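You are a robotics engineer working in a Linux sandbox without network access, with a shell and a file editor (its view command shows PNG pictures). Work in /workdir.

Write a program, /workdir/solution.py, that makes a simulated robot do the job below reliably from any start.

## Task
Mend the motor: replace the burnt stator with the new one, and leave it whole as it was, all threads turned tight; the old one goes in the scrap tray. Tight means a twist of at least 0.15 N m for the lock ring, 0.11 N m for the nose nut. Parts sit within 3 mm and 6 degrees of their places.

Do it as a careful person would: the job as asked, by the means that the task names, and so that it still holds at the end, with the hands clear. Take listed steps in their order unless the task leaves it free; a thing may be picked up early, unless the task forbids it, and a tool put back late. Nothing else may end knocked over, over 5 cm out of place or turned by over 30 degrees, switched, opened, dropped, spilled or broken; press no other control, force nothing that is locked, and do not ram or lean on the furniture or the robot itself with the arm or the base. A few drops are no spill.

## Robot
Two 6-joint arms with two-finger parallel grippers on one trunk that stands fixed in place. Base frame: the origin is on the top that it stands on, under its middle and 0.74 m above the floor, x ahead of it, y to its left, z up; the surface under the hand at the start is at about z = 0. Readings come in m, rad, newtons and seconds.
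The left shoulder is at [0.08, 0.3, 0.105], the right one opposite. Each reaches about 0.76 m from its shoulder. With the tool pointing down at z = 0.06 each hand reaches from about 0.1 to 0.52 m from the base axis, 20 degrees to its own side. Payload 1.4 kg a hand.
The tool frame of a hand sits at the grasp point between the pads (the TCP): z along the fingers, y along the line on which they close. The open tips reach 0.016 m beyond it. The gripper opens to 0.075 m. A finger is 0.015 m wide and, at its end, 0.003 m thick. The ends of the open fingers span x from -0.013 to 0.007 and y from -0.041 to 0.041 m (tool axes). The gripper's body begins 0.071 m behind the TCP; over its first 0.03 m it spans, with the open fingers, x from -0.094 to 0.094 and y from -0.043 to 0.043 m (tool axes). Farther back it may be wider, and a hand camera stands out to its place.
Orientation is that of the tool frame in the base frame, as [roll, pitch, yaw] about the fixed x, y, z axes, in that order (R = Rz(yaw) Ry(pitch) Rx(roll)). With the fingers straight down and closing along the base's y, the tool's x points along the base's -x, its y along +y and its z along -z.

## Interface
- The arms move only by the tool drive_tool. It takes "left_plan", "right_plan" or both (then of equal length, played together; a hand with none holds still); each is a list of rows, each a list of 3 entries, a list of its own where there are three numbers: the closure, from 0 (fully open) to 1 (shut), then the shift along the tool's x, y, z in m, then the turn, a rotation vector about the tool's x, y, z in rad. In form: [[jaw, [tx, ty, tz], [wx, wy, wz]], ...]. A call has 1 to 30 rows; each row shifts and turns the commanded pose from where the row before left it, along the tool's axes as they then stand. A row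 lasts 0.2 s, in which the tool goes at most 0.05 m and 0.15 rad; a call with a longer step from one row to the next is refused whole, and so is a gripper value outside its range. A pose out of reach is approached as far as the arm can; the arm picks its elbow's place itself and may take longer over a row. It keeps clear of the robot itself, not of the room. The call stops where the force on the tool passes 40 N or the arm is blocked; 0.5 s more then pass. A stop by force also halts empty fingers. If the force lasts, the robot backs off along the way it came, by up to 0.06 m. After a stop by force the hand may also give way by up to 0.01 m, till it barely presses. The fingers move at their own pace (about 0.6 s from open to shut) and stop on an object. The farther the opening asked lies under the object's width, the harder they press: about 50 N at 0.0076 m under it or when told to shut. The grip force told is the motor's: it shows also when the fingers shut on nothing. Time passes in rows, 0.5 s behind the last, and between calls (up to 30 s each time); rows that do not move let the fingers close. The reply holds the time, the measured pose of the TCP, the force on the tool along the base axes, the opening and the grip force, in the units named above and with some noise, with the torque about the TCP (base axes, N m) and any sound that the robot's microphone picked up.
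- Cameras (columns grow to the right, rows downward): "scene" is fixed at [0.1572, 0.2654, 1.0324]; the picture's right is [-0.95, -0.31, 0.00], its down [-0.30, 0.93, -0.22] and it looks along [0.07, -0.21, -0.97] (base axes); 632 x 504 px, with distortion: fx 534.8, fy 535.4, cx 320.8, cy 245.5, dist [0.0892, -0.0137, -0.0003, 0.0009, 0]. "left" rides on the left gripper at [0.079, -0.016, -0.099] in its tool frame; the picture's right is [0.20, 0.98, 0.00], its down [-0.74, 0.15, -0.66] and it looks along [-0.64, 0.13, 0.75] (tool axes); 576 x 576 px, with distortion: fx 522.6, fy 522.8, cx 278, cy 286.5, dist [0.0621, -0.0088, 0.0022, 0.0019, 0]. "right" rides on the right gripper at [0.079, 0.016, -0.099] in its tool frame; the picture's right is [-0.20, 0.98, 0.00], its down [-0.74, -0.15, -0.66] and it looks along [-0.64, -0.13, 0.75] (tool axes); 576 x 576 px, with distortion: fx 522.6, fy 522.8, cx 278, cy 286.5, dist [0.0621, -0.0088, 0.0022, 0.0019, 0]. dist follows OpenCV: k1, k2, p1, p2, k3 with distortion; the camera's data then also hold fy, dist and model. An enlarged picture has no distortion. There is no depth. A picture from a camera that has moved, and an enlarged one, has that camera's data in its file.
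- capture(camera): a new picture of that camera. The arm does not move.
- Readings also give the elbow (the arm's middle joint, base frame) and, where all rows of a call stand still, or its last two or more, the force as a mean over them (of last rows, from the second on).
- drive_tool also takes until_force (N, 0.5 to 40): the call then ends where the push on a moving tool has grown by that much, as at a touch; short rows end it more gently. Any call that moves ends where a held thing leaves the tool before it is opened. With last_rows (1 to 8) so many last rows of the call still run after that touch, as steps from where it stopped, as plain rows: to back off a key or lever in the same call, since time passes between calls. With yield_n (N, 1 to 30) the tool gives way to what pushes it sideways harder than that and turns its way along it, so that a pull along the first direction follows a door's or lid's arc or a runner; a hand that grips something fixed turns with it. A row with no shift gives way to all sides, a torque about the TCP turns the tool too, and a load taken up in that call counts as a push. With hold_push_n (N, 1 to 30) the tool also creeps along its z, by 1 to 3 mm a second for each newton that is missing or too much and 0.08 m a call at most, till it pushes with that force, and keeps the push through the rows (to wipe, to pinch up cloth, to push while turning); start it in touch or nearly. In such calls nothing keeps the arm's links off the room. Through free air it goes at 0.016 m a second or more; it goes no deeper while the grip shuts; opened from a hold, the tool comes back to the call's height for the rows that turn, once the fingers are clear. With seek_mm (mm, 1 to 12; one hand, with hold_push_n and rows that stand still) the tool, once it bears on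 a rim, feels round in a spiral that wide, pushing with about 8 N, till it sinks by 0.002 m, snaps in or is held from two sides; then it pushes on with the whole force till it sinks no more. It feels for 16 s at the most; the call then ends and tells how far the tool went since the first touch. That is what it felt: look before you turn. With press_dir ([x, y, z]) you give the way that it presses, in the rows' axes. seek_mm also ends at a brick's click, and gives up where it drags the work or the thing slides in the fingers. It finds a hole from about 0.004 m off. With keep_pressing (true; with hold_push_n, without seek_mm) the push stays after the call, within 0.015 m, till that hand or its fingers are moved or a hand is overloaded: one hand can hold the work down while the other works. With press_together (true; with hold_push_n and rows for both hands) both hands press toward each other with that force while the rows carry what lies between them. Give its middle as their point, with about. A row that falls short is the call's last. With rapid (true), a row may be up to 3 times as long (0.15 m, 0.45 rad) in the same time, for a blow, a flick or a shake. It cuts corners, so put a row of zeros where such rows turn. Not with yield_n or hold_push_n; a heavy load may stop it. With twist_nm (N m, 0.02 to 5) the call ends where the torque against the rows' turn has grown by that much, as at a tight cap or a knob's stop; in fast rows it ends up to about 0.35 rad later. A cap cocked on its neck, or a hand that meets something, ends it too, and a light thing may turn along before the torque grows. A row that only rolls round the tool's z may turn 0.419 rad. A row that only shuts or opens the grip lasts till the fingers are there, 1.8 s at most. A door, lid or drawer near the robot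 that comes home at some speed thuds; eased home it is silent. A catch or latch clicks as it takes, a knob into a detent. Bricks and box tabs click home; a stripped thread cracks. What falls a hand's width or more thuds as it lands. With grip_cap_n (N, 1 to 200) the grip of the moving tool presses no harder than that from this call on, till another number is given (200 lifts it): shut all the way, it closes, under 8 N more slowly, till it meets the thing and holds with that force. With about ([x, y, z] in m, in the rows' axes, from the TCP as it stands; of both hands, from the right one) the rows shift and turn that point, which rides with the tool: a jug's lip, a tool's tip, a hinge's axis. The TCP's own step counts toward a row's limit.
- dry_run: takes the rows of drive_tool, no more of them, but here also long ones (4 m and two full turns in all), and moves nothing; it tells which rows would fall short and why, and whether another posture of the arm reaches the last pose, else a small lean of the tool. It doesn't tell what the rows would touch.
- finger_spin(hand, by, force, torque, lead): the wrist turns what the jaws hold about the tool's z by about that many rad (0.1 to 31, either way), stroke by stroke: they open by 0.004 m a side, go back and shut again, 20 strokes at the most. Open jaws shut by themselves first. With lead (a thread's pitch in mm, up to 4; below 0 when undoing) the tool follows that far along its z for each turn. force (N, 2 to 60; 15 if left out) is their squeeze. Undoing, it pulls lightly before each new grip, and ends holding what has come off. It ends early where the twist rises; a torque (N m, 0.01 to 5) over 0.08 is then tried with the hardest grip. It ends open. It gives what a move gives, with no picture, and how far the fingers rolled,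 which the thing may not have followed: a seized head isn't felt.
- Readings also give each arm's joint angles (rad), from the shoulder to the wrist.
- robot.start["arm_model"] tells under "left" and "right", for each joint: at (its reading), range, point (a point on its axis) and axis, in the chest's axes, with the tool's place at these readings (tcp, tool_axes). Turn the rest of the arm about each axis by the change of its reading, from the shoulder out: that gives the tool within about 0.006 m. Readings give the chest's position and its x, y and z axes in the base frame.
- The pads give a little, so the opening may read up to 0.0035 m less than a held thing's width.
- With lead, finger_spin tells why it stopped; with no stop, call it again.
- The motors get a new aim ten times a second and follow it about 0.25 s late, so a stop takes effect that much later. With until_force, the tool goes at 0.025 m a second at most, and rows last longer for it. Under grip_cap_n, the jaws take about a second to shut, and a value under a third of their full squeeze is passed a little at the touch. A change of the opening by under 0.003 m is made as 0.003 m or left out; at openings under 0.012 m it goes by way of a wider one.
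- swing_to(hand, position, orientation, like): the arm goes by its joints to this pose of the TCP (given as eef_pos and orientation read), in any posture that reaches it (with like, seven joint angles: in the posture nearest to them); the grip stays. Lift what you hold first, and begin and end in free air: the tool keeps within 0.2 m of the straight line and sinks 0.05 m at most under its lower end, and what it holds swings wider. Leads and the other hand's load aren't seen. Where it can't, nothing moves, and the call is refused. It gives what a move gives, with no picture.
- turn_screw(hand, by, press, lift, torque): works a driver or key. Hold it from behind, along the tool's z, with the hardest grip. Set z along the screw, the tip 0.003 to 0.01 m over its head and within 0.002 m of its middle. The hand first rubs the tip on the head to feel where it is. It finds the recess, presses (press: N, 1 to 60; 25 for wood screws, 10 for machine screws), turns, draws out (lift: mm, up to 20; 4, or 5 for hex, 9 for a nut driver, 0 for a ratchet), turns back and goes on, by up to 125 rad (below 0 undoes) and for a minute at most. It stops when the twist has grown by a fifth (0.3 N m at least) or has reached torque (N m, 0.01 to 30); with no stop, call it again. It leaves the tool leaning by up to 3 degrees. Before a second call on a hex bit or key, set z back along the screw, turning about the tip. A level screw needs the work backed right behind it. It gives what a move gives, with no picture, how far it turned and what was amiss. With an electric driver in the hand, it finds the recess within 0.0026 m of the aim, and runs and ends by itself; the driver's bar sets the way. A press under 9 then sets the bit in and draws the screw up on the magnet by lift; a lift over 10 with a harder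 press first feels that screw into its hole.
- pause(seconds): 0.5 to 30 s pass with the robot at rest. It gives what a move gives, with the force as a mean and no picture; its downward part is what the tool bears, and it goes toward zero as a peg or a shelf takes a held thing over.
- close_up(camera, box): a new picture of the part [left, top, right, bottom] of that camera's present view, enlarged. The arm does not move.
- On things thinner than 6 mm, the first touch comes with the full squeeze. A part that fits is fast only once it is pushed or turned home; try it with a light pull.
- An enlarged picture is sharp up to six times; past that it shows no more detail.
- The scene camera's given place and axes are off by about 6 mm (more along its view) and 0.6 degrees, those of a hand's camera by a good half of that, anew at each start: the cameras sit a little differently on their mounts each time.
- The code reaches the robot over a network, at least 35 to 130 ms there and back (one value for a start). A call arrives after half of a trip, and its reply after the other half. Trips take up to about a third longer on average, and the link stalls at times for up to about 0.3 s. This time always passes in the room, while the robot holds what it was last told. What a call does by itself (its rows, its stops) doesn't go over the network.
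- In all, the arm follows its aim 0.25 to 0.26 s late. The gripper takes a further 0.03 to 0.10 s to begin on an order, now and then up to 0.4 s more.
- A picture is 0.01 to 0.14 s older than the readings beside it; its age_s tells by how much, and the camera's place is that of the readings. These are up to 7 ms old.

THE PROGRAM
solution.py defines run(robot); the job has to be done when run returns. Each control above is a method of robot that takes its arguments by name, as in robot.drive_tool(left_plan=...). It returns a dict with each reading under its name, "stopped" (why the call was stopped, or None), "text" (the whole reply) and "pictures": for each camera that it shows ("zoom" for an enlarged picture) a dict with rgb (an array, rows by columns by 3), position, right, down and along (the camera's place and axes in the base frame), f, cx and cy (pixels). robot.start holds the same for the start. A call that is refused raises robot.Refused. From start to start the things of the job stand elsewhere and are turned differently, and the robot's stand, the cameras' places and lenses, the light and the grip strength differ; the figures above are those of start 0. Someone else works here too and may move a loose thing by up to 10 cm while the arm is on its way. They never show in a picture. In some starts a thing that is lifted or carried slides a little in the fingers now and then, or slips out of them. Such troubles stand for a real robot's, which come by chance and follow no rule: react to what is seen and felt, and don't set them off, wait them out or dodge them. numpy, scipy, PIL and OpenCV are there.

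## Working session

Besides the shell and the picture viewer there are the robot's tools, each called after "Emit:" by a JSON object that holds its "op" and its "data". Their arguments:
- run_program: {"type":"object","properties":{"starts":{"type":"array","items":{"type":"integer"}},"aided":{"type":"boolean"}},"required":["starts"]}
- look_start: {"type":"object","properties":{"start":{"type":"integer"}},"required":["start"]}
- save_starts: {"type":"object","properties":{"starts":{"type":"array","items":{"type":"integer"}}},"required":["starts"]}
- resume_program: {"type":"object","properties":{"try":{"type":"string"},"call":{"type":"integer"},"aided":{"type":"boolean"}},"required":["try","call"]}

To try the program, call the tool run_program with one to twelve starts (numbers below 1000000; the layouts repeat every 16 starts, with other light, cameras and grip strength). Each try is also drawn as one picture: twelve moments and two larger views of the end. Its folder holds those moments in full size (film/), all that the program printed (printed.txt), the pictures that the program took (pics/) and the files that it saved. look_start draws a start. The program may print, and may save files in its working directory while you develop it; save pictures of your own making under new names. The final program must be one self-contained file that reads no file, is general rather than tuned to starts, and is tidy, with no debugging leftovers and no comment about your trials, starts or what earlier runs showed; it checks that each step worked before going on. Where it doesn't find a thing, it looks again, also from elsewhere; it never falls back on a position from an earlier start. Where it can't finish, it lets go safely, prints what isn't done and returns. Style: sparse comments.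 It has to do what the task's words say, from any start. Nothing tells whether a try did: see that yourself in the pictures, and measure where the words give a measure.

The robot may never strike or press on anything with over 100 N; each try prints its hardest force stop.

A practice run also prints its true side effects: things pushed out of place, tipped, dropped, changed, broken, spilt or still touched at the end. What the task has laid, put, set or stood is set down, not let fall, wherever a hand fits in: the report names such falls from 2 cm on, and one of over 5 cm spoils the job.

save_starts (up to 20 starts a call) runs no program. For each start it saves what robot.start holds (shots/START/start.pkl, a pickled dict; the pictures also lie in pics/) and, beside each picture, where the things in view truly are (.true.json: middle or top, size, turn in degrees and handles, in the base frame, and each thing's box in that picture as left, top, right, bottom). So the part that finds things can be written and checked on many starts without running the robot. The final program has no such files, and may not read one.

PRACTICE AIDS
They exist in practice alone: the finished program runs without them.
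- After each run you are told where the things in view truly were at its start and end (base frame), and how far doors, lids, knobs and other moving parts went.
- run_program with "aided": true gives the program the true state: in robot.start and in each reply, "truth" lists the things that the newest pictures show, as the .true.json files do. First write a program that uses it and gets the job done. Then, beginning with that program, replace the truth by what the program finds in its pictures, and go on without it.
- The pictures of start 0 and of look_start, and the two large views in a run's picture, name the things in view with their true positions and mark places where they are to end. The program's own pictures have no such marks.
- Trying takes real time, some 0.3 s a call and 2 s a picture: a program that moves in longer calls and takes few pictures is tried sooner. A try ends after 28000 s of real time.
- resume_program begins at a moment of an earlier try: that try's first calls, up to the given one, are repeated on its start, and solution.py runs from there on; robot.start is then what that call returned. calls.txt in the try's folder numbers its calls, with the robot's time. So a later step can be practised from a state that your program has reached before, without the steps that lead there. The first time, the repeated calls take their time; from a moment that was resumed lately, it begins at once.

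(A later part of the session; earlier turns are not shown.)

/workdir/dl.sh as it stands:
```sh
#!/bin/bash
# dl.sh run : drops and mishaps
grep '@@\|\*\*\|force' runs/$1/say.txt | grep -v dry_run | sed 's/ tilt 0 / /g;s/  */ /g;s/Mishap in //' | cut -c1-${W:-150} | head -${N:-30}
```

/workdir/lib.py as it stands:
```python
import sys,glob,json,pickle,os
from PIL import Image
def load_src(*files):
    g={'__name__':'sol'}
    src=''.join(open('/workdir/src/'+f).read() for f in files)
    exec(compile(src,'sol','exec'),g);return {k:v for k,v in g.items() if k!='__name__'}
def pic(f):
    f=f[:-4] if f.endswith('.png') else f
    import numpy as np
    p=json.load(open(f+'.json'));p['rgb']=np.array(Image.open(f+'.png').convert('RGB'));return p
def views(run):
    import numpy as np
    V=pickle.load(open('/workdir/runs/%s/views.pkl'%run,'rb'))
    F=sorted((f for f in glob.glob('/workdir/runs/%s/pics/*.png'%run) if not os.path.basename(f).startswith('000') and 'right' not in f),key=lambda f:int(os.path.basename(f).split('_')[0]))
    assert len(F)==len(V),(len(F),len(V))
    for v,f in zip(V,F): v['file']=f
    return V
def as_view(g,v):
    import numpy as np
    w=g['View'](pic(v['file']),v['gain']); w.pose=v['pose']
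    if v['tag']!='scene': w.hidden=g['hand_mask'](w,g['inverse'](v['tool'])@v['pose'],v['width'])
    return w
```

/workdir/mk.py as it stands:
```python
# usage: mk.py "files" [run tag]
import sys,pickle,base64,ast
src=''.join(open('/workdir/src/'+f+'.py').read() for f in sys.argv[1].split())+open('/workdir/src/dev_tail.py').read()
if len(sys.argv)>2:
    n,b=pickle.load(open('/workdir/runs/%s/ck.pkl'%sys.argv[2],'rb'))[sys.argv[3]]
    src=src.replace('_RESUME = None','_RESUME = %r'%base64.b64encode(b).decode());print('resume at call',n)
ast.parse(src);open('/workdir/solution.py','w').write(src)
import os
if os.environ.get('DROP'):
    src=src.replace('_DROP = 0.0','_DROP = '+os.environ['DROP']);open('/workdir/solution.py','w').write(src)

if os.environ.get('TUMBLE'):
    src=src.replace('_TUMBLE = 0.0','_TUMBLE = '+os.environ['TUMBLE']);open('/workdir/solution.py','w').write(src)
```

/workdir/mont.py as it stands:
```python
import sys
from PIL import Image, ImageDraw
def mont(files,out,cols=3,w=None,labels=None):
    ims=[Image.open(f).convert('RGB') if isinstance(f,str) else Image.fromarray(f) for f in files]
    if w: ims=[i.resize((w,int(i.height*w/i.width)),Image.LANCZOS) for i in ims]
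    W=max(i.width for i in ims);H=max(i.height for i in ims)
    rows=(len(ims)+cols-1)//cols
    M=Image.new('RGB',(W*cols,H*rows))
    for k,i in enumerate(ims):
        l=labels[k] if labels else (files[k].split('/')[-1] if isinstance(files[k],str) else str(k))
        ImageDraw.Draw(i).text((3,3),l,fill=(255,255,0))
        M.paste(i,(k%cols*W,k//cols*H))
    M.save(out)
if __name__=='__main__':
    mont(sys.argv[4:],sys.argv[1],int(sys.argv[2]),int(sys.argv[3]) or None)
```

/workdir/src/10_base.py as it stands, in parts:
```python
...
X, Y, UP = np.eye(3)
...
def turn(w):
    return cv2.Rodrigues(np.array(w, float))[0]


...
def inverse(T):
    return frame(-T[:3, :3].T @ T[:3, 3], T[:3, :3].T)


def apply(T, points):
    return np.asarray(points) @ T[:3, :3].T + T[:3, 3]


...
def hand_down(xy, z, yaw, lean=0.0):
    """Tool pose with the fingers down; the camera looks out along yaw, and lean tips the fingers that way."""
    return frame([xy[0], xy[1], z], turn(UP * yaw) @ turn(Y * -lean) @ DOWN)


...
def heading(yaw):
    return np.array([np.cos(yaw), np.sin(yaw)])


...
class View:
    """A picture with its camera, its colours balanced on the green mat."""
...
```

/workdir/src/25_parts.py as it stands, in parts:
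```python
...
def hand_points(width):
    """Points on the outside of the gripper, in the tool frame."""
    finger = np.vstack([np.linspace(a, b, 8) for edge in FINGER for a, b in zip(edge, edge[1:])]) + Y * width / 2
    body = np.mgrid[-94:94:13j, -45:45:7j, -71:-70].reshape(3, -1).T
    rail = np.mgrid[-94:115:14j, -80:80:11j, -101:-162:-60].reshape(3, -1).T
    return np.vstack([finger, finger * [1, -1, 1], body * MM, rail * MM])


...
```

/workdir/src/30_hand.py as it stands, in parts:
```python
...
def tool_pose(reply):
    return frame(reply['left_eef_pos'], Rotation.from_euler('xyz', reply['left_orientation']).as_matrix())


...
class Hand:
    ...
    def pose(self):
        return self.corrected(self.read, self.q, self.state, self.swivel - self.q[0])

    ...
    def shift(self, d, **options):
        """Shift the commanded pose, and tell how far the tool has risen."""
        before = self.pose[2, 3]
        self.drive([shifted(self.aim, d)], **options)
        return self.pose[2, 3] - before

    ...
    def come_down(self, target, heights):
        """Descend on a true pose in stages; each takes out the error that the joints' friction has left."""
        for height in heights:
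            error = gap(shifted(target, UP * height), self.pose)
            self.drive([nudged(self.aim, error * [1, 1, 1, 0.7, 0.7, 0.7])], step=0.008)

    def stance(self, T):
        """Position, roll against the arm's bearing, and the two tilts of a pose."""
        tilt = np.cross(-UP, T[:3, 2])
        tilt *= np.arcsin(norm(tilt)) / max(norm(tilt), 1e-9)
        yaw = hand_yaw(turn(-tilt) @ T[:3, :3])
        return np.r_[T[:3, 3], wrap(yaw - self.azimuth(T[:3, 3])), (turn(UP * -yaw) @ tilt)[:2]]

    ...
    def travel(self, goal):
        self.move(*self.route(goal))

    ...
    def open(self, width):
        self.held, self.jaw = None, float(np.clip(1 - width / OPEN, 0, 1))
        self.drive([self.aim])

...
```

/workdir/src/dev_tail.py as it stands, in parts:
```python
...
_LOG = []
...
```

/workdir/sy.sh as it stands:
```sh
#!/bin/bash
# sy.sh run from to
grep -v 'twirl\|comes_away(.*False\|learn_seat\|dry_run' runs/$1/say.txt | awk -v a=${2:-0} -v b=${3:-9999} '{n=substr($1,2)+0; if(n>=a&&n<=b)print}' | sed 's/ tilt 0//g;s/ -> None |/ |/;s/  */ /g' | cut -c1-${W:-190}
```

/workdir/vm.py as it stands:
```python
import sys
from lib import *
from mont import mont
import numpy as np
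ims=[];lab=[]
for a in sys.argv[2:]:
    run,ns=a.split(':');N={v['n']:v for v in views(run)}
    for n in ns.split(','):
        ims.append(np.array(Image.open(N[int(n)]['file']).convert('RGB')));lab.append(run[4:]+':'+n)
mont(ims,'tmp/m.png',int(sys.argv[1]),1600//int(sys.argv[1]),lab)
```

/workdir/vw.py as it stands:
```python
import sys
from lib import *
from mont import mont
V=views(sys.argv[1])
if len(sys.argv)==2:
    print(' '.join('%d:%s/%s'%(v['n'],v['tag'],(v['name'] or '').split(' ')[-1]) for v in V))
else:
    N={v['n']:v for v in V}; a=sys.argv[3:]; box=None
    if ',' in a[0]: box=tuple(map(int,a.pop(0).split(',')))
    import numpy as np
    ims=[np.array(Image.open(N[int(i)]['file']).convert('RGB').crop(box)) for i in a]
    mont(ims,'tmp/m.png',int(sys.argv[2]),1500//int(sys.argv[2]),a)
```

```bash
cd /workdir; for s in 96 97 98 99 100 101 102 103 106 107 110 111; do echo "== $s"; W=135 N=13 ./dl.sh 031_start$s | grep -v 'slipped out' | sed 's/ foot.*//;s/ w[0-9.]* tw.*//'; done
```

```text
== 96
#166 t244 @@ DROP propeller | tcp[ 52.1 121. 137.8] r1.73 l0.00 w22.9
#214 t301 @@ DROP rotor bell tilt 0.00 | tcp[ -1.4 61.1 136.3] r-0.01 l-0.02 w53.0
#510 t761 @@ DROP brass spacer tilt 0.00 | tcp[-71.5 69.1 131.5] r0.76 l-0.01 w14.7
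#588 t841 @@ DROP propeller | tcp[ 66.7 149. 134.6] r-0.41 l-0.00 w22.9
== 97
#129 t192 @@ DROP nose nut | tcp[-85.4 62.3 69. ] r1.93 l-0.00 w21.0
#201 t270 @@ DROP brass spacer | tcp[-101.3 -61. 108.4] r-0.01 l-0.00 w14.1
#275 t380 @@ DROP burnt stator | tcp[ -75.1 -166.9 73.7] r0.00 l0.16 w40.9
#425 t555 @@ DROP brass spacer tilt 0.00 | tcp[-26. -18.8 135.4] r-0.05 l0.01 w14.5
#438 t565 ** pick(spacer .): the brass spacer is not where it was | tcp[-73.6 12.5 76.2] r-0.44 l0.61
#446 t572 ** pick(spacer .): the brass spacer is not where it was | tcp[-74.6 13.5 75.5] r-0.43 l0.60
#454 t580 ** pick(spacer .): the brass spacer is not where it was | tcp[-60.3 20.7 71. ] r-0.86 l0.59
#462 t588 ** pick(spacer .): the brass spacer is not where it was | tcp[-61. 21. 71.4] r-0.87 l0.60
#470 t596 ** pick(spacer .): the brass spacer is not where it was | tcp[-73.9 12.7 74.2] r-0.43 l0.61
== 98
#166 t247 @@ DROP propeller | tcp[ 27.9 238.6 137.6] r1.95 l0.00 w22.9
#302 t434 @@ DROP new stator tilt 0.00 | tcp[-120. 37.3 134.3] r0.20 l-0.00 w41.1
#352 t486 @@ DROP lock ring tilt 0.00 | tcp[-40.5 186. 129.8] r1.96 l0.00 w26.2
== 99
#129 t199 @@ DROP nose nut tilt 0.00 | tcp[ -1. 3.3 134.4] r1.95 l0.00 w21.5
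#360 t373 @@ DROP rotor bell tilt 0.00 | tcp[ 8.1 27.6 136.1] r0.01 l-0.01 w52.2
#819 t914 @@ DROP propeller | tcp[ 39.1 58.3 132.3] r1.44 l-0.01 w23.0
#939 t1058 ** fetch(propeller): the propeller lies out of reach | tcp[ 69.2 193. 38.7] r-1.19 l0.01
#952 t1073 ** fetch(propeller): the propeller lies out of reach | tcp[ 81.6 -4.4 140.7] r1.57 l-0.00
#965 t1089 ** fetch(propeller): the propeller lies out of reach | tcp[ 80.9 -3.2 140.5] r1.56 l-0.00
#978 t1105 ** fetch(propeller): the propeller lies out of reach | tcp[ 79.5 -2.8 139.7] r1.56 l0.00
#991 t1122 ** fetch(propeller): the propeller lies out of reach | tcp[ 78.4 -2.4 140.7] r1.56 l0.00
#1004 t1139 ** fetch(propeller): the propeller lies out of reach | tcp[ 79. -3. 139.2] r1.56 l0.00
#1017 t1155 ** fetch(propeller): the propeller lies out of reach | tcp[ 80.6 -3.1 139.4] r1.56 l0.00
== 100
#260 t367 @@ DROP lock ring tilt 0.00 | tcp[-27.5 -2.1 135.5] r1.94 l-0.01 w26.6
#326 t432 @@ DROP new stator tilt 0.00 | tcp[131.8 -53. 130.5] r-0.09 l0.19 w40.3
#469 t603 @@ DROP brass spacer | tcp[ 12.6 135.7 102.6] r0.00 l-0.02 w14.0
#566 t692 @@ DROP propeller | tcp[ 0.7 1.6 133.1] r1.29 l-0.01 w23.0
#610 t732 @@ DROP nose nut tilt 0.00 | tcp[-76.4 62.9 130.4] r1.96 l0.00 w21.0
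== 101
#259 t379 @@ DROP lock ring tilt 0.00 | tcp[-48.5 112.9 137.7] r1.93 l-0.00 w25.5
#361 t493 ** screw_on(ring): the thread of the lock ring did not catch | tcp[-1.1 0.7 61.1] r-1.95 l-0.03 w25.9
#375 t517 ** screw_on(ring): the thread of the lock ring did not catch | tcp[-1.1 0.1 61. ] r-1.95 l-0.04 w25.9
#402 t549 !! drive_tool ['stopped in row 2 (left hand): the force on the tool passed its limit at 40 N (the readings are from after the
#402 t549 ** set_down(ring T[203.9 440.9 21.2] tilt 134 yaw -53 0.04794): stopped in row 2 (left hand): the force on the tool passed it
#407 t555 ** set_down(ring T[203.9 440.9 21.2] tilt 134 yaw -53 0.04794): something lies in the way | tcp[-157.8 236.3 33.8] r1.42 l-0.
#412 t561 ** set_down(ring T[279.8 506.1 21.2] tilt 134 yaw -53 0.04794): something lies in the way | tcp[-82.6 303.6 33.8] r1.45 l-0.7
#412 t561 ** Trouble in park(ring): there is no room for the lock ring | tcp[-82.6 303.6 33.8] r1.45 l-0.79 w25.9
#412 t561 ** Trouble in park(ring): there is no room for the lock ring | tcp[-82.6 303.6 33.8] r1.45 l-0.79 w25.9
== 102
#156 t231 @@ DROP propeller washer tilt 0.00 | tcp[ -1.1 -0. 133.8] r0.01 l-0.01 w23.4
#245 t329 @@ DROP brass spacer | tcp[ 7.2 132.7 90. ] r-0.00 l-0.00 w14.5
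#300 t420 @@ DROP lock ring | tcp[162.7 185.1 116.5] r1.56 l0.01 w25.7
#318 t441 @@ DROP burnt stator tilt 0.25 | tcp[-78.3 -55.3 135.3] r1.38 l0.00 w40.3
#483 t662 @@ DROP brass spacer tilt 0.00 | tcp[ 1.5 53.1 133.6] r0.01 l0.01 w14.5
#520 t697 ** pick(bell .): the rotor bell is not where it was | tcp[141.1 260. 78.1] r0.01 l0.01
#547 t726 @@ DROP rotor bell tilt 0.00 | tcp[216.8 205.7 132.6] r0.14 l0.15 w53.1
== 103
#210 t270 @@ DROP propeller | tcp[ -0.1 -0.4 129.1] r0.51 l0.17 w22.8
#250 t311 @@ DROP brass spacer tilt 0.00 | tcp[-39.4 189.2 134.5] r-0.00 l0.15 w13.9
#324 t421 @@ DROP burnt stator tilt 0.00 | tcp[-109.8 -34.4 133.4] r-0.11 l0.15 w41.0
#369 t461 @@ DROP new stator tilt 0.25 | tcp[ -9.5 -131.1 124.8] r-1.08 l0.24 w40.3
#418 t514 @@ DROP lock ring | tcp[-117.6 154.2 77.4] r1.95 l0.15 w25.9
#614 t738 @@ DROP propeller washer | tcp[-121.2 88.2 76. ] r0.39 l0.13 w22.3
== 106
#148 t215 @@ DROP propeller washer | tcp[ 74.1 170.2 66.5] r-0.00 l-0.00 w23.7
#164 t232 @@ DROP propeller | tcp[ 74.7 122.4 133.7] r1.75 l0.01 w22.9
#221 t294 @@ DROP brass spacer | tcp[-45.1 87.2 113.5] r0.37 l-0.01 w14.8
#319 t425 @@ DROP new stator tilt 0.00 | tcp[ 39.5 -130.2 130.4] r0.01 l0.10 w40.7
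#502 t632 ** pick(propeller .): the propeller is not where it was | tcp[139.7 191.1 29.5] r-1.16 l0.00
#545 t676 @@ DROP propeller washer | tcp[ -1.2 1.3 114. ] r0.00 l0.01 w23.7
#561 t700 ** press(0.07): the propeller washer does not go down the shaft | tcp[ 1.1 0.7 94.1] r0.00 l0.00 w22.6
#581 t721 @@ DROP nose nut | tcp[ 3.5 136.7 103.5] r1.96 l0.01 w21.5
== 107
#184 t253 @@ DROP rotor bell | tcp[ 16.1 224.9 72.2] r-0.01 l-0.00 w52.5
#201 t270 @@ DROP brass spacer tilt 0.00 | tcp[ 41.2 87.8 136. ] r-0.00 l-0.01 w14.6
#339 t452 ** press(0.022): the new stator does not go down the shaft | tcp[ 2.6 -3.2 61.8] r0.00 l-0.00 w40.3
#517 t668 @@ DROP propeller | tcp[ 21. 94.5 133.1] r0.52 l-0.01 w23.0
#585 t733 @@ DROP nose nut tilt 0.00 | tcp[ 0.7 1.6 134.6] r1.95 l-0.01 w21.6
#621 t789 ** screw_on(nut): the thread of the nose nut did not catch | tcp[ 2.3 4.3 112.9] r-1.95 l0.02 w21.8
#653 t829 ** screw_on(nut): the thread of the nose nut did not catch | tcp[ 0.6 2.3 124. ] r-1.95 l-0.00 w21.8
#664 t853 ** screw_on(nut): the thread of the nose nut did not catch | tcp[ 0.7 3.7 123. ] r-1.95 l0.00 w21.8
#696 t893 ** screw_on(nut): the thread of the nose nut did not catch | tcp[ -0.6 1.1 123.8] r-1.94 l0.03 w21.8
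== 110
#130 t199 @@ DROP nose nut tilt 0.25 | tcp[-52.3 37.2 140.9] r1.94 l-0.25 w21.0
#207 t308 @@ DROP propeller | tcp[ 39.6 103.7 135.5] r1.66 l-0.00 w22.9
#273 t387 @@ DROP brass spacer | tcp[-89.4 -85. 109.9] r-0.00 l0.01 w14.1
#592 t597 @@ DROP lock ring | tcp[93.2 92.8 73.7] r1.94 l0.00 w25.8
#683 t729 ** pick(spacer .): the brass spacer is not where it was | tcp[-90.1 -84.6 63.7] r-0.00 l0.01
#785 t828 @@ DROP propeller washer tilt 0.00 | tcp[ -0.1 0.6 134.7] r0.01 l0.01 w22.3
#1013 t1017 ** Trouble in search(washer): the propeller washer cannot be found | tcp[-177.5 -33.7 150.7] r-1.50 l0.00
== 111
#129 t193 @@ DROP nose nut | tcp[-89.3 70.7 114.8] r1.94 l0.00 w21.1
#285 t277 @@ DROP propeller washer tilt 0.00 | tcp[-66.2 49.6 135.6] r-0.01 l-0.01 w23.7
#397 t428 @@ DROP lock ring | tcp[ 90.7 226.4 118.8] r1.55 l0.01 w25.5
#436 t469 @@ DROP new stator tilt 0.00 | tcp[ -2.1 2.9 131.7] r-0.00 l0.16 w40.3
#572 t642 @@ DROP rotor bell tilt 0.00 | tcp[ 5.2 220.6 129.3] r0.01 l-0.02 w52.9
#622 t686 @@ DROP propeller | tcp[-146. 44.4 132.8] r1.94 l0.00 w22.9
```

```bash
cd /workdir && W=190 ./sy.sh 031_start97 425 447; echo;  W=210 ./sy.sh 031_start107 585 700 | grep -v 'sight\|still\|feel'
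```

```text
#425 t555 @@ DROP brass spacer.00 | tcp[-26. -18.8 135.4] r-0.05 l0.01 w14.5 foot[-27.3 -18.1 117.1] hold[ 1.7 0. 18.3] 0.5 tw-0.02
#426 t557 !! drive_tool ['heard: thud']
#426 t557 ** Mishap in offer(spacer): the part slipped out of the fingers | tcp[-26.6 -18.6 135.8] r-0.05 l0.01 w74.8 tw-0.01
#426 t557 recover(spacer)
#429 t560 level_on_shaft(spacer .) -> None {[0.348, 0.156] z0.008 yaw -178.0 n429}
#431 t560 level_on_shaft(spacer .) -> None {[0.348, 0.156] z0.008 yaw -178.0 n431}
#431 t560 search(spacer [368.8 153. ])
#434 t562 sight(spacer . [368.8 153. ] 0.12) -> T[346.6 157.4 8.2] yaw 0 {[0.348, 0.156] z0.008 yaw -178.0 n434}
#435 t562 sharpen(spacer T[346.6 157.4 8.2] yaw 0 .) -> (0.9535 T[346.4 157.7 8.7] yaw 0) 
#435 t562 put_on(spacer)
#435 t562 fetch(spacer)
#435 t562 pick(spacer .)
#438 t565 sight(spacer . [346.6 157.4] 0.02) -> T[348.3 160.5 4.6] tilt 32 yaw -39 {[0.348, 0.156] z0.008 yaw -178.0 n438}
#438 t565 ** Mishap in pick(spacer .): the brass spacer is not where it was | tcp[-73.6 12.5 76.2] r-0.44 l0.61 w35.7 tw0.02
#438 t565 recover(spacer)
#439 t567 search(spacer [346.6 157.4])
#442 t569 sight(spacer . [346.6 157.4] 0.12) -> T[345.2 158.2 10.2] yaw 0 {[0.348, 0.156] z0.008 yaw -178.0 n442}
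#443 t569 sharpen(spacer T[345.2 158.2 10.2] yaw 0 .) -> (0.9325 T[346.7 157.9 8.3] yaw 0) 
#443 t569 put_on(spacer)
#443 t569 fetch(spacer)
#443 t569 pick(spacer .)
#446 t572 sight(spacer . [345.2 158.2] 0.02) -> T[344. 165.7 8.3] tilt 33 yaw -32 {[0.348, 0.156] z0.008 yaw -178.0 n446}
#446 t572 ** Mishap in pick(spacer .): the brass spacer is not where it was | tcp[-74.6 13.5 75.5] r-0.43 l0.60 w35.7 tw0.05
#446 t572 recover(spacer)
#447 t574 search(spacer [345.2 158.2])

#585 t733 @@ DROP nose nut.00 | tcp[ 0.7 1.6 134.6] r1.95 l-0.01 w21.6 foot[ 0.3 -0.1 117. ] hold[ 1.6 0. 17.6] -0.4 tw-0.06
#586 t734 ** Mishap in offer(nut): the part slipped out of the fingers | tcp[ 0.7 0.6 134.6] r1.95 l-0.00 w75.0 tw-0.08
#586 t734 recover(nut)
#589 t740 level_on_shaft(nut .) -> None {[0.201, 0.169] z0.0 yaw 174.0 tilt 180 n589}
#591 t741 level_on_shaft(nut .) -> None {[0.201, 0.169] z0.0 yaw 174.0 tilt 180 n591}
#591 t741 search(nut [324.7 96. ])
#599 t757 sharpen(nut T[203.8 168.9 7.6] yaw 0 .) -> (0.7775 T[202.6 169.4 11.2] yaw -0) 
#599 t757 put_on(nut)
#599 t757 fetch(nut)
#599 t757 pick(nut .)
#605 t760 sharpen(nut T[202.6 167.5 9. ] yaw 0 .) -> (0.7396 T[201.6 168.5 10.6] yaw -0) 
#610 t765 shut(nut T[201.6 168.5 10.6] yaw -0 35) | tcp[-122.6 72.7 26.2] r0.01 l-0.01 w21.8 foot[-122.7 72.9 10.6] hold[ 0.2 0. 15.6] -0.1 tw-0.02 
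#611 t766 offer(nut)
#613 t771 plate True [-0.1 0.3 1.2 0. -0. 0. ] [324.3 95.4 43.9]
#614 t771 sharpen(nut T[322.7 96.4 97.6] tilt 1 yaw 116 . . 0 .) -> (0.4766 T[323.2 96.8 97.6] tilt 1 yaw 116) 
#614 t771 measure() | tcp[ -1.8 0.5 116.8] r1.94 l0.00 w21.8 foot[-1.1 1.3 97.6] hold[-1. -0.4 19.2] 1.5 tw-0.07 
#619 t780 screw_on(nut)
#621 t789 comes_away(0.08358) -> True | tcp[ 2.3 4.3 112.9] r-1.95 l0.02 w21.8 foot[ 0.8 4.1 93.8] hold[-1. -0.4 19.2] 1.5 tw-0.01 
#621 t789 ** Mishap in screw_on(nut): the thread of the nose nut did not catch | tcp[ 2.3 4.3 112.9] r-1.95 l0.02 w21.8 foot[ 0.8 4.1 93.8] hold[-1. -0.4 19.2] 1.5 tw-0.01
#621 t789 park(nut)
#630 t795 set_down(nut T[265.9 175.2 19.1] tilt 178 yaw 37 0.0436) | tcp[-59.5 82.8 67. ] r-1.96 l0.02 w43.9 tw0.05 
#630 t795 put_on(nut)
#630 t795 fetch(nut)
#630 t795 pick(nut .)
#636 t798 sharpen(nut T[267.2 175. 8.2] yaw -101 .) -> (0.775 T[267.4 176. 10.3] yaw -101) 
#641 t803 shut(nut T[267.4 176. 10.3] yaw -101 35) | tcp[-58. 81.3 26.1] r-1.95 l-0.00 w21.8 foot[-57.7 81.6 10.3] hold[ 0.4 0. 15.7] -0.1 tw-0.02 
#642 t804 offer(nut)
#646 t812 sharpen(nut T[323.9 98.1 97.8] yaw 116 . . 0 .) -> (0.5273 T[323.9 98.2 97.9] yaw 116) 
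#646 t812 measure() | tcp[ -0.2 2.3 115.1] r1.94 l0.00 w21.8 foot[-0.3 2.8 97.9] hold[-0.4 0.2 17.2] 0.5 tw-0.03 
#651 t821 screw_on(nut)
#653 t829 comes_away(0.09432) -> True | tcp[ 0.6 2.3 124. ] r-1.95 l-0.00 w21.8 foot[ 0.4 1.9 106.7] hold[-0.4 0.2 17.2] 0.5 tw-0.03 
#653 t829 ** Mishap in screw_on(nut): the thread of the nose nut did not catch | tcp[ 0.6 2.3 124. ] r-1.95 l-0.00 w21.8 foot[ 0.4 1.9 106.7] hold[-0.4 0.2 17.2] 0.5 tw-0.03
#653 t829 put_on(nut)
#653 t829 offer(nut)
#657 t836 sharpen(nut T[323.4 97.8 97.4] tilt 1 yaw 116 . . 0 .) -> (0.5069 T[323.3 97.8 97.5] yaw 116) 
#657 t836 measure() | tcp[ -1. 1.3 115.4] r1.94 l0.01 w21.8 foot[-0.9 2.4 97.5] hold[-0.9 0.2 17.9] 0.5 tw0.00 
#662 t845 screw_on(nut)
#664 t853 comes_away(0.09371) -> True | tcp[ 0.7 3.7 123. ] r-1.95 l0.00 w21.8 foot[ -0. 3.2 105.1] hold[-0.9 0.2 17.9] 0.5 tw0.01 
#664 t853 ** Mishap in screw_on(nut): the thread of the nose nut did not catch | tcp[ 0.7 3.7 123. ] r-1.95 l0.00 w21.8 foot[ -0. 3.2 105.1] hold[-0.9 0.2 17.9] 0.5 tw0.01
#664 t853 park(nut)
#673 t860 set_down(nut T[265.2 175.4 17.9] tilt 179 yaw 37 0.0436) | tcp[-59.7 84.2 68.5] r-1.97 l0.01 w43.9 tw-0.01 
#673 t860 put_on(nut)
#673 t860 fetch(nut)
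#673 t860 pick(nut .)
#679 t862 sharpen(nut T[266.2 174.6 8.5] yaw -101 .) -> (0.7523 T[266.4 175.5 10.3] yaw -101) 
#684 t867 shut(nut T[266.4 175.5 10.3] yaw -101 35) | tcp[-59.4 79.5 26.9] r-1.95 l-0.00 w21.8 foot[-58.1 80.5 10.3] hold[ 1.6 0. 16.6] -0.1 tw-0.02 
#685 t868 offer(nut)
#689 t876 sharpen(nut T[324.5 96.6 99.4] tilt 1 yaw 115 . . 0 .) -> (0.3623 T[324.6 96.6 99.1] tilt 2 yaw 116) 
#689 t876 measure() | tcp[ 0.6 3.2 115.6] r1.93 l0.00 w21.8 foot[ 0.3 1.3 99.1] hold[ 2. -0.3 16.5] 2.1 tw-0.08 
#694 t885 screw_on(nut)
#696 t893 comes_away(0.09532) -> True | tcp[ -0.6 1.1 123.8] r-1.94 l0.03 w21.8 foot[ 0.6 2.3 107.3] hold[ 2. -0.3 16.5] 2.1 tw0.06 
#696 t893 ** Mishap in screw_on(nut): the thread of the nose nut did not catch | tcp[ -0.6 1.1 123.8] r-1.94 l0.03 w21.8 foot[ 0.6 2.3 107.3] hold[ 2. -0.3 16.5] 2.1 tw0.06
#696 t893 put_on(nut)
#696 t893 offer(nut)
#700 t900 sharpen(nut T[322.9 97.9 97.5] tilt 1 yaw 116 . . 0 .) -> (0.5383 T[322.7 97.9 97.9] tilt 2 yaw 116) 
#700 t900 measure() | tcp[ -1.1 3.1 115.3] r1.94 l0.04 w21.8 foot[-1.6 2.5 97.9] hold[ 1.4 0.3 17.4] 0.7 tw0.02 
```

```bash
cd /workdir && python3 vw.py 031_start97 | tr ' ' '\n' | awk -F: '$1>425 && $1<448' | tr '\n' ' '; python3 vw.py 031_start99 | tr ' ' '\n' | awk -F: '$1>819 && $1<850' | tr '\n' ' '; W=190 ./sy.sh 031_start99 819 850
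```

```text
429:inspect/spacer 431:inspect/spacer 434:watch/spacer 435:zoom__zoom2/spacer 438:pick/spacer 442:watch/spacer 443:zoom__zoom2/spacer 446:pick/spacer 824:watch/propeller 825:scene/propeller 828:watch/propeller 835:watch/propeller 838:watch/propeller 841:sweep/propeller 844:watch/propeller 847:sweep/propeller #819 t914 @@ DROP propeller | tcp[ 39.1 58.3 132.3] r1.44 l-0.01 w23.0 foot[ 38.2 56.8 114.4] hold[ 1.6 0. 17.9] -0.8 tw0.03
#820 t916 ** Mishap in offer(propeller): the part slipped out of the fingers | tcp[ 38.4 57.6 132.2] r1.44 l-0.01 w75.0 tw-0.03
#820 t916 recover(propeller)
#821 t918 search(propeller [329.5 193.6])
#824 t921 sight(propeller . [329.5 193.6] 0.12) -> None {[0.383, 0.152] z-0.003 yaw -89.0 tilt 152 n824}
#828 t929 sight(propeller . [102. 505.9] 0.12) -> None {[0.383, 0.152] z-0.003 yaw -89.0 tilt 152 n828}
#835 t935 sight(propeller . [ 6. 407.9] 0.12) -> None {[0.383, 0.152] z-0.003 yaw -89.0 tilt 152 n835}
#838 t940 sight(propeller . [222. 627.9] 0.12) -> None {[0.383, 0.152] z-0.003 yaw -89.0 tilt 152 n838}
#844 t947 sight(propeller . [122. 523.9] 0.12) -> None {[0.383, 0.152] z-0.003 yaw -89.0 tilt 152 n844}
```

```bash
cd /workdir && python3 vw.py 031_start107 | tr ' ' '\n' | awk -F: '$1>590 && $1<615' | tr '\n' ' '; python3 vm.py 4 031_start107:598,599,605,614 031_start97:434,438 031_start99:824,825
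```

```text
591:inspect/nut 594:watch/nut 595:scene/nut 598:watch/nut 599:zoom__zoom2/nut 602:pick/nut 604:pick/nut 605:zoom__zoom2/nut 613:measure/nut 614:zoom__zoom2/nut 
```

View /workdir/tmp/m.png

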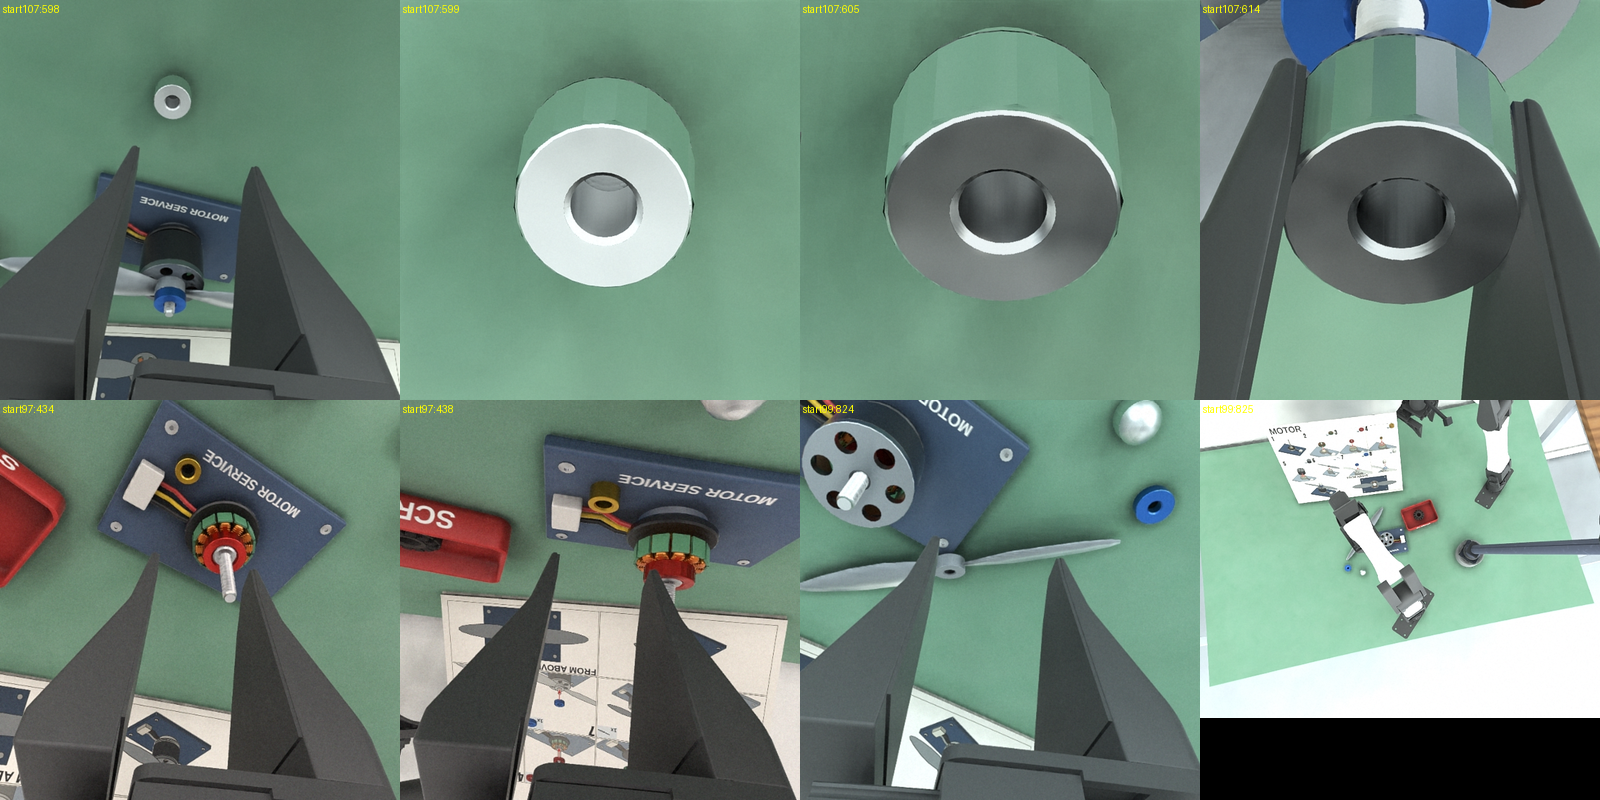

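```bash
cd /workdir && python3 - <<'E'
import pickle,glob,numpy as np,sys
from lib import *
g=load_src('10_base.py','20_plate.py','25_parts.py','30_hand.py');globals().update(g)
np.set_printoptions(precision=3,suppress=True,linewidth=200)
M=[]
for f in sorted(glob.glob('shots/*/start.pkl')):
    s=pickle.load(open(f,'rb'));p=s['pictures']['left']
    m=inverse(tool_pose(s))@View(p).given;M.append(m[:3,3])
M=np.array(M);print(M.min(0),M.max(0),M.std(0))
for r in ('031_start101','029_start71','029_start66'):
    L=pickle.load(open('runs/%s/log.pkl'%r,'rb'));s=L[0][3];p=s['pictures']['left']
    print(r,apply(inverse(tool_pose(s)),p['position']))
L=pickle.load(open('runs/031_start101/log.pkl','rb'))
for n,name,kw,r in L:
    if 399<=n<=412 and name=='drive_tool': print(n,r['left_eef_pos'],r['left_contact_force'],r['left_torque'],r['left_joint angles'],r['stopped'] and r['stopped'][:200])
E
W=260 ./sy.sh 031_start101 375 412; grep -n "" runs/031_start101/calls.txt | sed -n '400,404p' | cut -c1-200; ls runs/031_start101/film
```

```text
[ 0.078 -0.018 -0.099] [ 0.08  -0.015 -0.097] [0.001 0.001 0.   ]
031_start101 [ 0.079 -0.017 -0.099]
029_start71 [ 0.08  -0.016 -0.099]
029_start66 [ 0.079 -0.016 -0.099]
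399 [0.1947, 0.4757, 0.1084] [1.2, -4.5, 0.2] [0.05, -0.08, -0.04] [-1.45, 0.316, 0.0, 1.918, 1.497, 0.97, 0.546] None
400 [0.1957, 0.475, 0.0764] [-0.6, 0.3, 0.8] [-0.03, -0.06, 0.04] [-1.436, 0.431, 0.0, 1.937, 1.44, 0.998, 0.597] None
402 [0.2181, 0.4445, 0.0421] [-0.2, 0.4, 0.1] [0.02, 0.0, 0.02] [-1.33, 0.426, 0.0, 2.105, 1.236, 0.955, 0.698] stopped in row 2 (left hand): the force on the tool passed its limit at 40 N (the readings are from after the stop); the commanded pose is now the measured one
404 [0.1933, 0.4794, 0.0744] [0.4, 0.6, 1.2] [-0.02, 0.02, -0.05] [-1.445, 0.447, 0.0, 1.923, 1.442, 1.004, 0.588] None
406 [0.2198, 0.4412, 0.0413] [-2.9, 3.6, 6.6] [0.44, 0.68, -0.25] [-1.326, 0.403, 0.0, 2.136, 1.206, 0.944, 0.712] None
407 [0.2197, 0.4411, 0.0403] [-2.3, 2.3, 14.0] [0.95, 1.27, -0.39] [-1.326, 0.405, 0.0, 2.136, 1.204, 0.946, 0.716] None
409 [0.2667, 0.536, 0.0756] [-1.2, 0.0, 0.4] [-0.02, -0.03, -0.03] [-1.271, 0.649, 0.0, 1.566, 1.48, 0.895, 0.75] None
411 [0.2935, 0.5071, 0.0412] [-0.2, 7.2, 3.4] [0.36, 0.5, -0.23] [-1.168, 0.634, 0.0, 1.73, 1.271, 0.866, 0.887] None
412 [0.2939, 0.5077, 0.0401] [-3.8, 1.2, 10.0] [0.72, 0.95, -0.23] [-1.168, 0.637, 0.0, 1.73, 1.267, 0.866, 0.897] None
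#375 t517 comes_away(0.03592) -> True | tcp[-1.1 0.1 61. ] r-1.95 l-0.04 w25.9 foot[-0.9 0.2 42.5] hold[-0.5 0.2 18.5] -1.7 tw0.07 
#375 t517 ** Mishap in screw_on(ring): the thread of the lock ring did not catch | tcp[-1.1 0.1 61. ] r-1.95 l-0.04 w25.9 foot[-0.9 0.1 51.5] hold[-0.2 0.2 9.5] 178.3 tw0.07
#375 t517 park(ring)
#378 t522 still_bare(. ring T[262. 429.6 9. ] tilt 180 yaw 66) -> True 
#384 t527 sight(ring . [263.7 428.7] 0.02) -> T[263.5 427.5 9.1] tilt 179 yaw 66 {[0.269, 0.423] z0.0 yaw 90.0 tilt 180 n384}
#384 t527 set_down(ring T[261.9 429.4 18.6] tilt 178 yaw 127 0.04794) | tcp[-96.1 219.6 44.9] r-1.49 l-0.03 w47.9 tw-0.02 
#384 t527 put_on(ring)
#384 t527 fetch(ring)
#384 t527 pick(ring .)
#388 t531 sight(ring . [263.4 427.6] 0.02) -> T[264.9 425.4 8.7] tilt 179 yaw 66 {[0.269, 0.423] z0.0 yaw 90.0 tilt 180 n388}
#390 t532 sight(ring . [264.8 425.4] 0.02) -> T[263.4 427.8 9.7] tilt 178 yaw 66 {[0.269, 0.423] z0.0 yaw 90.0 tilt 180 n390}
#391 t532 sharpen(ring T[263.4 427.8 9.7] tilt 178 yaw 66 .) -> (0.8803 T[263.6 427.8 9.7] tilt 179 yaw 66) 
#396 t538 shut(ring T[263.6 427.8 9.7] tilt 179 yaw 66 35) | tcp[-100.5 223.5 18.8] r-1.39 l0.68 w25.9 foot[-96.5 219.3 9.7] hold[ 1.2 0. 10.7] -140.2 tw0.01 
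#397 t539 park(ring)
#401 t548 still_bare(. ring T[209. 434.1 14.6] tilt 94 yaw -53) -> True 
#402 t549 !! drive_tool ['stopped in row 2 (left hand): the force on the tool passed its limit at 40 N (the readings are from after the stop); the commanded pose is now the measured one']
#402 t549 ** Mishap in set_down(ring T[203.9 440.9 21.2] tilt 134 yaw -53 0.04794): stopped in row 2 (left hand): the force on the tool passed its limit at 40 N (the readings are from after the stop); the commanded pose is now the mea | tcp[-159.6 239.6 35.6] 
#402 t549 put_on(ring)
#402 t549 offer(ring)
#402 t549 park(ring)
#405 t552 still_bare(. ring T[209. 434.1 14.6] tilt 94 yaw -53) -> True 
#407 t555 ** Mishap in set_down(ring T[203.9 440.9 21.2] tilt 134 yaw -53 0.04794): something lies in the way | tcp[-157.8 236.3 33.8] r1.42 l-0.79 w25.9 foot[-152.8 229.6 27.2] hold[ 1.2 0. 10.7] -140.2 tw-0.39
#407 t555 park(ring)
#410 t558 still_bare(. ring T[284.8 499.3 14.6] tilt 94 yaw -53) -> True 
#412 t561 ** Mishap in set_down(ring T[279.8 506.1 21.2] tilt 134 yaw -53 0.04794): something lies in the way | tcp[-82.6 303.6 33.8] r1.45 l-0.79 w25.9 foot[-77.4 297. 27.1] hold[ 1.2 0. 10.7] -140.2 tw-0.23
#412 t561 put_on(ring)
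#412 t561 offer(ring)
#412 t561 park(ring)
#412 t561 ** Trouble in park(ring): there is no room for the lock ring | tcp[-82.6 303.6 33.8] r1.45 l-0.79 w25.9 foot[-77.4 297. 27.1] hold[ 1.2 0. 10.7] -140.2 tw-0.23
#412 t561 retire()
#412 t561 park(ring)
#412 t561 ** Trouble in park(ring): there is no room for the lock ring | tcp[-82.6 303.6 33.8] r1.45 l-0.79 w25.9 foot[-77.4 297. 27.1] hold[ 1.2 0. 10.7] -140.2 tw-0.23
400:400 548.0 s drive_tool
401:401 548.1 s capture
402:402 549.4 s drive_tool
403:403 549.8 s dry_run
404:404 552.7 s drive_tool
00_0s.png
01_18s.png
02_44s.png
03_74s.png
04_107s.png
05_140s.png
06_192s.png
07_241s.png
08_300s.png
09_374s.png
10_466s.png
11_570s.png
```

```bash
cd /workdir && python3 - <<'E'
from PIL import Image
import glob
a=Image.open('runs/031_start101/film/11_570s.png').convert('RGB');b=Image.open(sorted(glob.glob('runs/030_start92/film/*'))[0]).convert('RGB');c=Image.open('runs/030_start89/film/'+sorted(__import__('os').listdir('runs/030_start89/film'))[2]).convert('RGB')
print(a.size,b.size,c.size)
m=Image.new('RGB',(1500,500))
m.paste(b.crop((30,0,300,270)).resize((500,500),Image.LANCZOS),(0,0));m.paste(c.crop((130,40,380,290)).resize((500,500),Image.LANCZOS),(500,0));m.paste(a.resize((500,400)),(1000,0));m.save('tmp/m.png')
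E
```

```text
(640, 400) (640, 400) (640, 400)
```

View /workdir/tmp/m.png

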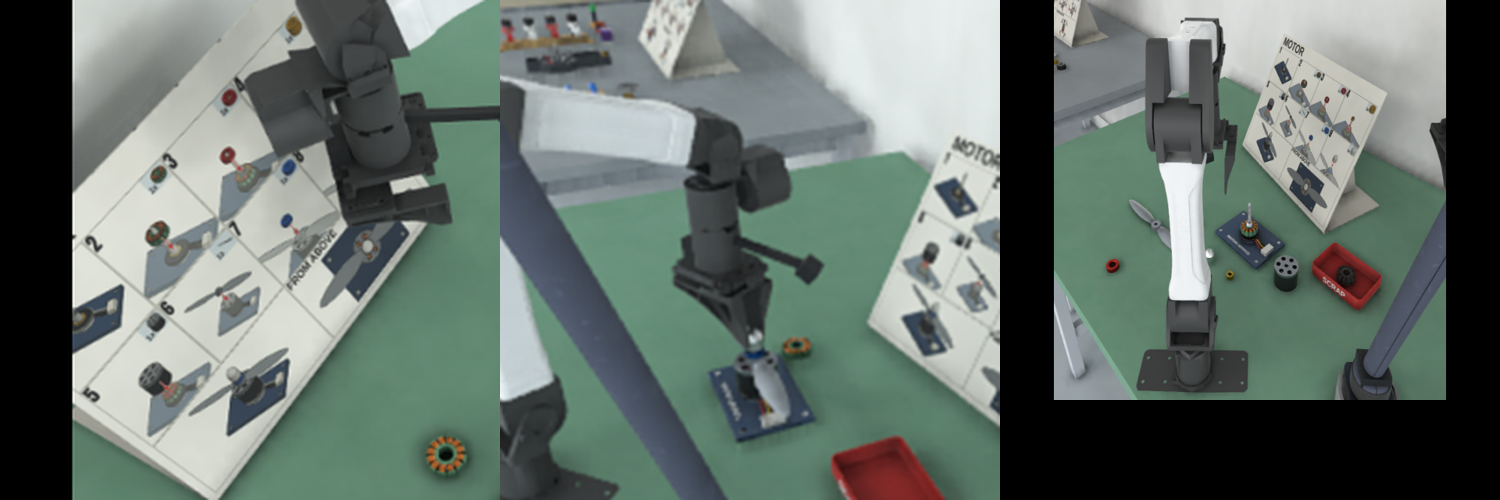

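```bash
cd /workdir && cat > src/expc.py <<'E'


def resume(p, job):
    h = job.hand
    h.open(0.028)
    for roll, lean in ((1.5, 0), (1.5, -0.5), (1.5, -0.65), (1.5, -0.8), (1.5, -0.95), (-1.5, -0.8), (-1.5, 0.65), (-1.5, 0.8), (-1.5, 0.95), (-1.5, 1.1), (1.5, 0.95)):
        xy = h.chain.base + 0.25 * heading(0.5)
        T = hand_down(xy, 0.075, 0.5 + roll, lean)
        try:
            h.travel(T)
            h.come_down(T, [-0.01])
            z = []
            for i in range(16):
                h.shift(UP * -0.004, step=0.004)
                r = _LOG[-1][3]
                z.append((h.pose[2, 3], h.read[2, 3] - h.aim[2, 3]))
                if len(z) > 2 and z[-3][0] - z[-1][0] < 0.0015 and z[-1][1] > 0.01: break
            tip = apply(h.pose, hand_points(h.width)[:64])[:, 2].min()
            F, t = np.array(r['left_contact_force']), np.array(r['left_torque'])
            print(roll, lean, 'z %.1f read %.1f tip %.1f' % (h.pose[2, 3] * 1e3, h.read[2, 3] * 1e3, tip * 1e3), 'st', h.stance(h.pose)[3:].round(2).tolist(), 'F', F, 'arm', (turn(UP * -(0.5 + roll)) @ np.array([-t[1], t[0], 0]) / F[2] * 1e3)[:2])
        except Mishap as e:
            print(roll, lean, str(e)[:60], h.pose[2, 3])
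        h.aim = h.read
        h.shift(UP * 0.04)
E
python3 mk.py "10_base 20_plate 25_parts 30_hand 40_job expc" 031_start101 off_nut
```

```text
resume at call 35
```

Emit:
{"op": "resume_program", "data": {"try": "031_start101", "call": 35, "aided": true}}

```text
start 101: the program ran to its end; ended at 133 s after 90 calls; force stops 0; side effects: none; picture: runs/032_start101/film.png
truly, at the start (base frame, m): new stator middle [0.122, 0.021, 0.007], turned 151.0 degrees; rotor bell middle [0.361, 0.205, 0.041], turned -135.0 degrees; long propeller middle [0.361, 0.205, 0.065], turned -135.0 degrees; propeller washer middle [0.361, 0.205, 0.074], turned -135.0 degrees; nose nut middle [0.361, 0.205, 0.091], turned -135.0 degrees; burnt stator middle [0.361, 0.205, 0.029], turned -135.0 degrees; scrap tray top [0.255, -0.014, 0.004], turned -135.0 degrees; leaflet middle [0.611, 0.046, 0.133], turned -148.0 degrees; scrap tray middle [0.255, -0.014, 0.013], turned -135.0 degrees
truly, at the end (base frame, m): new stator middle [0.122, 0.021, 0.007], turned 151.0 degrees; rotor bell middle [0.361, 0.205, 0.041], turned -135.0 degrees; long propeller middle [0.361, 0.205, 0.065], turned -135.0 degrees; propeller washer middle [0.361, 0.205, 0.074], turned -135.0 degrees; nose nut middle [0.361, 0.205, 0.091], turned -135.0 degrees; burnt stator middle [0.361, 0.205, 0.029], turned -135.0 degrees; scrap tray top [0.255, -0.014, 0.004], turned -135.0 degrees; scrap tray middle [0.255, -0.014, 0.013], turned -135.0 degrees; leaflet middle [0.611, 0.046, 0.133], turned -148.0 degrees
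1.5 0 z 16.4 read 16.9 tip -0.1 st [1.5, -0.0, -0.0] F [-0.3  1.1 14.7] arm [16.6  3.6]
1.5 -0.5 z 18.0 read 23.0 tip 1.4 st [1.51, -0.0, 0.53] F [-1.7  3.8  9.9] arm [ 9.7 21.1]
1.5 -0.65 z 17.9 read 23.7 tip 2.0 st [1.5, 0.0, 0.65] F [-0.5  1.  10.7] arm [83.7 21.3]
1.5 -0.8 z 33.2 read 39.6 tip 18.3 st [1.5, 0.01, 0.8] F [-0.3  1.9  9.8] arm [122.7  17.9]
1.5 -0.95 z 48.7 read 55.4 tip 22.9 st [1.51, 0.01, 0.95] F [-0.3 -0.2 14.2] arm [104.7  17.2]
-1.5 -0.8 out of reach 0.10864094794832603
Traceback (most recent call last):
  File "solution.py", line 2049, in run
    if 'resume' in globals(): resume(p, job)
                              ~~~~~~^^^^^^^^
  File "solution.py", line 1899, in resume
    h.shift(UP * 0.04)
    ~~~~~~~^^^^^^^^^^^
  File "solution.py", line 982, in shift
    self.drive([shifted(self.aim, d)], **options)
    ~~~~~~~~~~^^^^^^^^^^^^^^^^^^^^^^^^^^^^^^^^^^^
  File "solution.py", line 956, in drive
    raise Short('out of reach')
<run_path>.Short: out of reach
```

```bash
cd /workdir && python3 - <<'E'
s=open('src/expc.py').read()
s=s.replace("((1.5, 0), (1.5, -0.5), (1.5, -0.65), (1.5, -0.8), (1.5, -0.95), (-1.5, -0.8), (-1.5, 0.65), (-1.5, 0.8), (-1.5, 0.95), (-1.5, 1.1), (1.5, 0.95))","((0, 0.5), (0, 0.65), (0, 0.8), (0, 0.95), (0, 1.1), (1.2, 0.95), (1.5, -0.8))")
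s=s.replace("        xy = h.chain.base + 0.25 * heading(0.5)\n","        xy = h.chain.base + (0.25 if lean < 0 else 0.36) * heading(0.5)\n        if lean < 0: h.open(0.07)\n")
s=s.replace("        h.shift(UP * 0.04)\n","        h.shift(UP * 0.02)\n")
open('src/expc.py','w').write(s)
E
python3 mk.py "10_base 20_plate 25_parts 30_hand 40_job expc" 031_start101 off_nut
```

```text
resume at call 35
```

Emit:
{"op": "resume_program", "data": {"try": "031_start101", "call": 35, "aided": true}}

```text
start 101: the program ran to its end; ended at 158 s after 117 calls; force stops 1, the hardest at 46 N; side effects: none; picture: runs/033_start101/film.png
truly, at the start (base frame, m): new stator middle [0.122, 0.021, 0.007], turned 151.0 degrees; rotor bell middle [0.361, 0.205, 0.041], turned -135.0 degrees; long propeller middle [0.361, 0.205, 0.065], turned -135.0 degrees; propeller washer middle [0.361, 0.205, 0.074], turned -135.0 degrees; nose nut middle [0.361, 0.205, 0.091], turned -135.0 degrees; burnt stator middle [0.361, 0.205, 0.029], turned -135.0 degrees; scrap tray top [0.255, -0.014, 0.004], turned -135.0 degrees; leaflet middle [0.611, 0.046, 0.133], turned -148.0 degrees; scrap tray middle [0.255, -0.014, 0.013], turned -135.0 degrees
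truly, at the end (base frame, m): new stator middle [0.122, 0.021, 0.007], turned 151.0 degrees; rotor bell middle [0.361, 0.205, 0.041], turned -135.0 degrees; long propeller middle [0.361, 0.205, 0.065], turned -135.0 degrees; propeller washer middle [0.361, 0.205, 0.074], turned -135.0 degrees; nose nut middle [0.361, 0.205, 0.091], turned -135.0 degrees; scrap tray top [0.255, -0.014, 0.004], turned -135.0 degrees; scrap tray middle [0.255, -0.014, 0.013], turned -135.0 degrees; leaflet middle [0.611, 0.046, 0.133], turned -148.0 degrees
0 0.5 z 19.1 read 14.8 tip 1.5 st [-0.01, 0.0, -0.5] F [-1.4 -1.5 11.3] arm [-3.7 17.2]
0 0.65 z 18.3 read 13.2 tip 1.2 st [0.01, -0.0, -0.65] F [-5.1 -3.1 14.6] arm [ 2.5 17.4]
0 0.8 z 17.0 read 11.0 tip 1.1 st [-0.0, 0.0, -0.83] F [-3.4 -2.3  8.2] arm [-7.4  6.8]
0 0.95 z 17.5 read 11.1 tip 2.4 st [0.0, -0.0, -0.93] F [-7.8 -1.9 27.4] arm [-152.4   -4.9]
0 1.1 stopped in row 1 (left hand): the force on the tool passed i 0.04181900170718353
1.2 0.95 z 19.9 read 13.1 tip 4.9 st [1.2, -0.0, -0.95] F [-2.  -0.5  8.5] arm [-135.5  -10.9]
1.5 -0.8 z 32.9 read 39.3 tip 17.8 st [1.51, 0.01, 0.8] F [ 0.2  1.9 12.1] arm [107.5  34.4]
```

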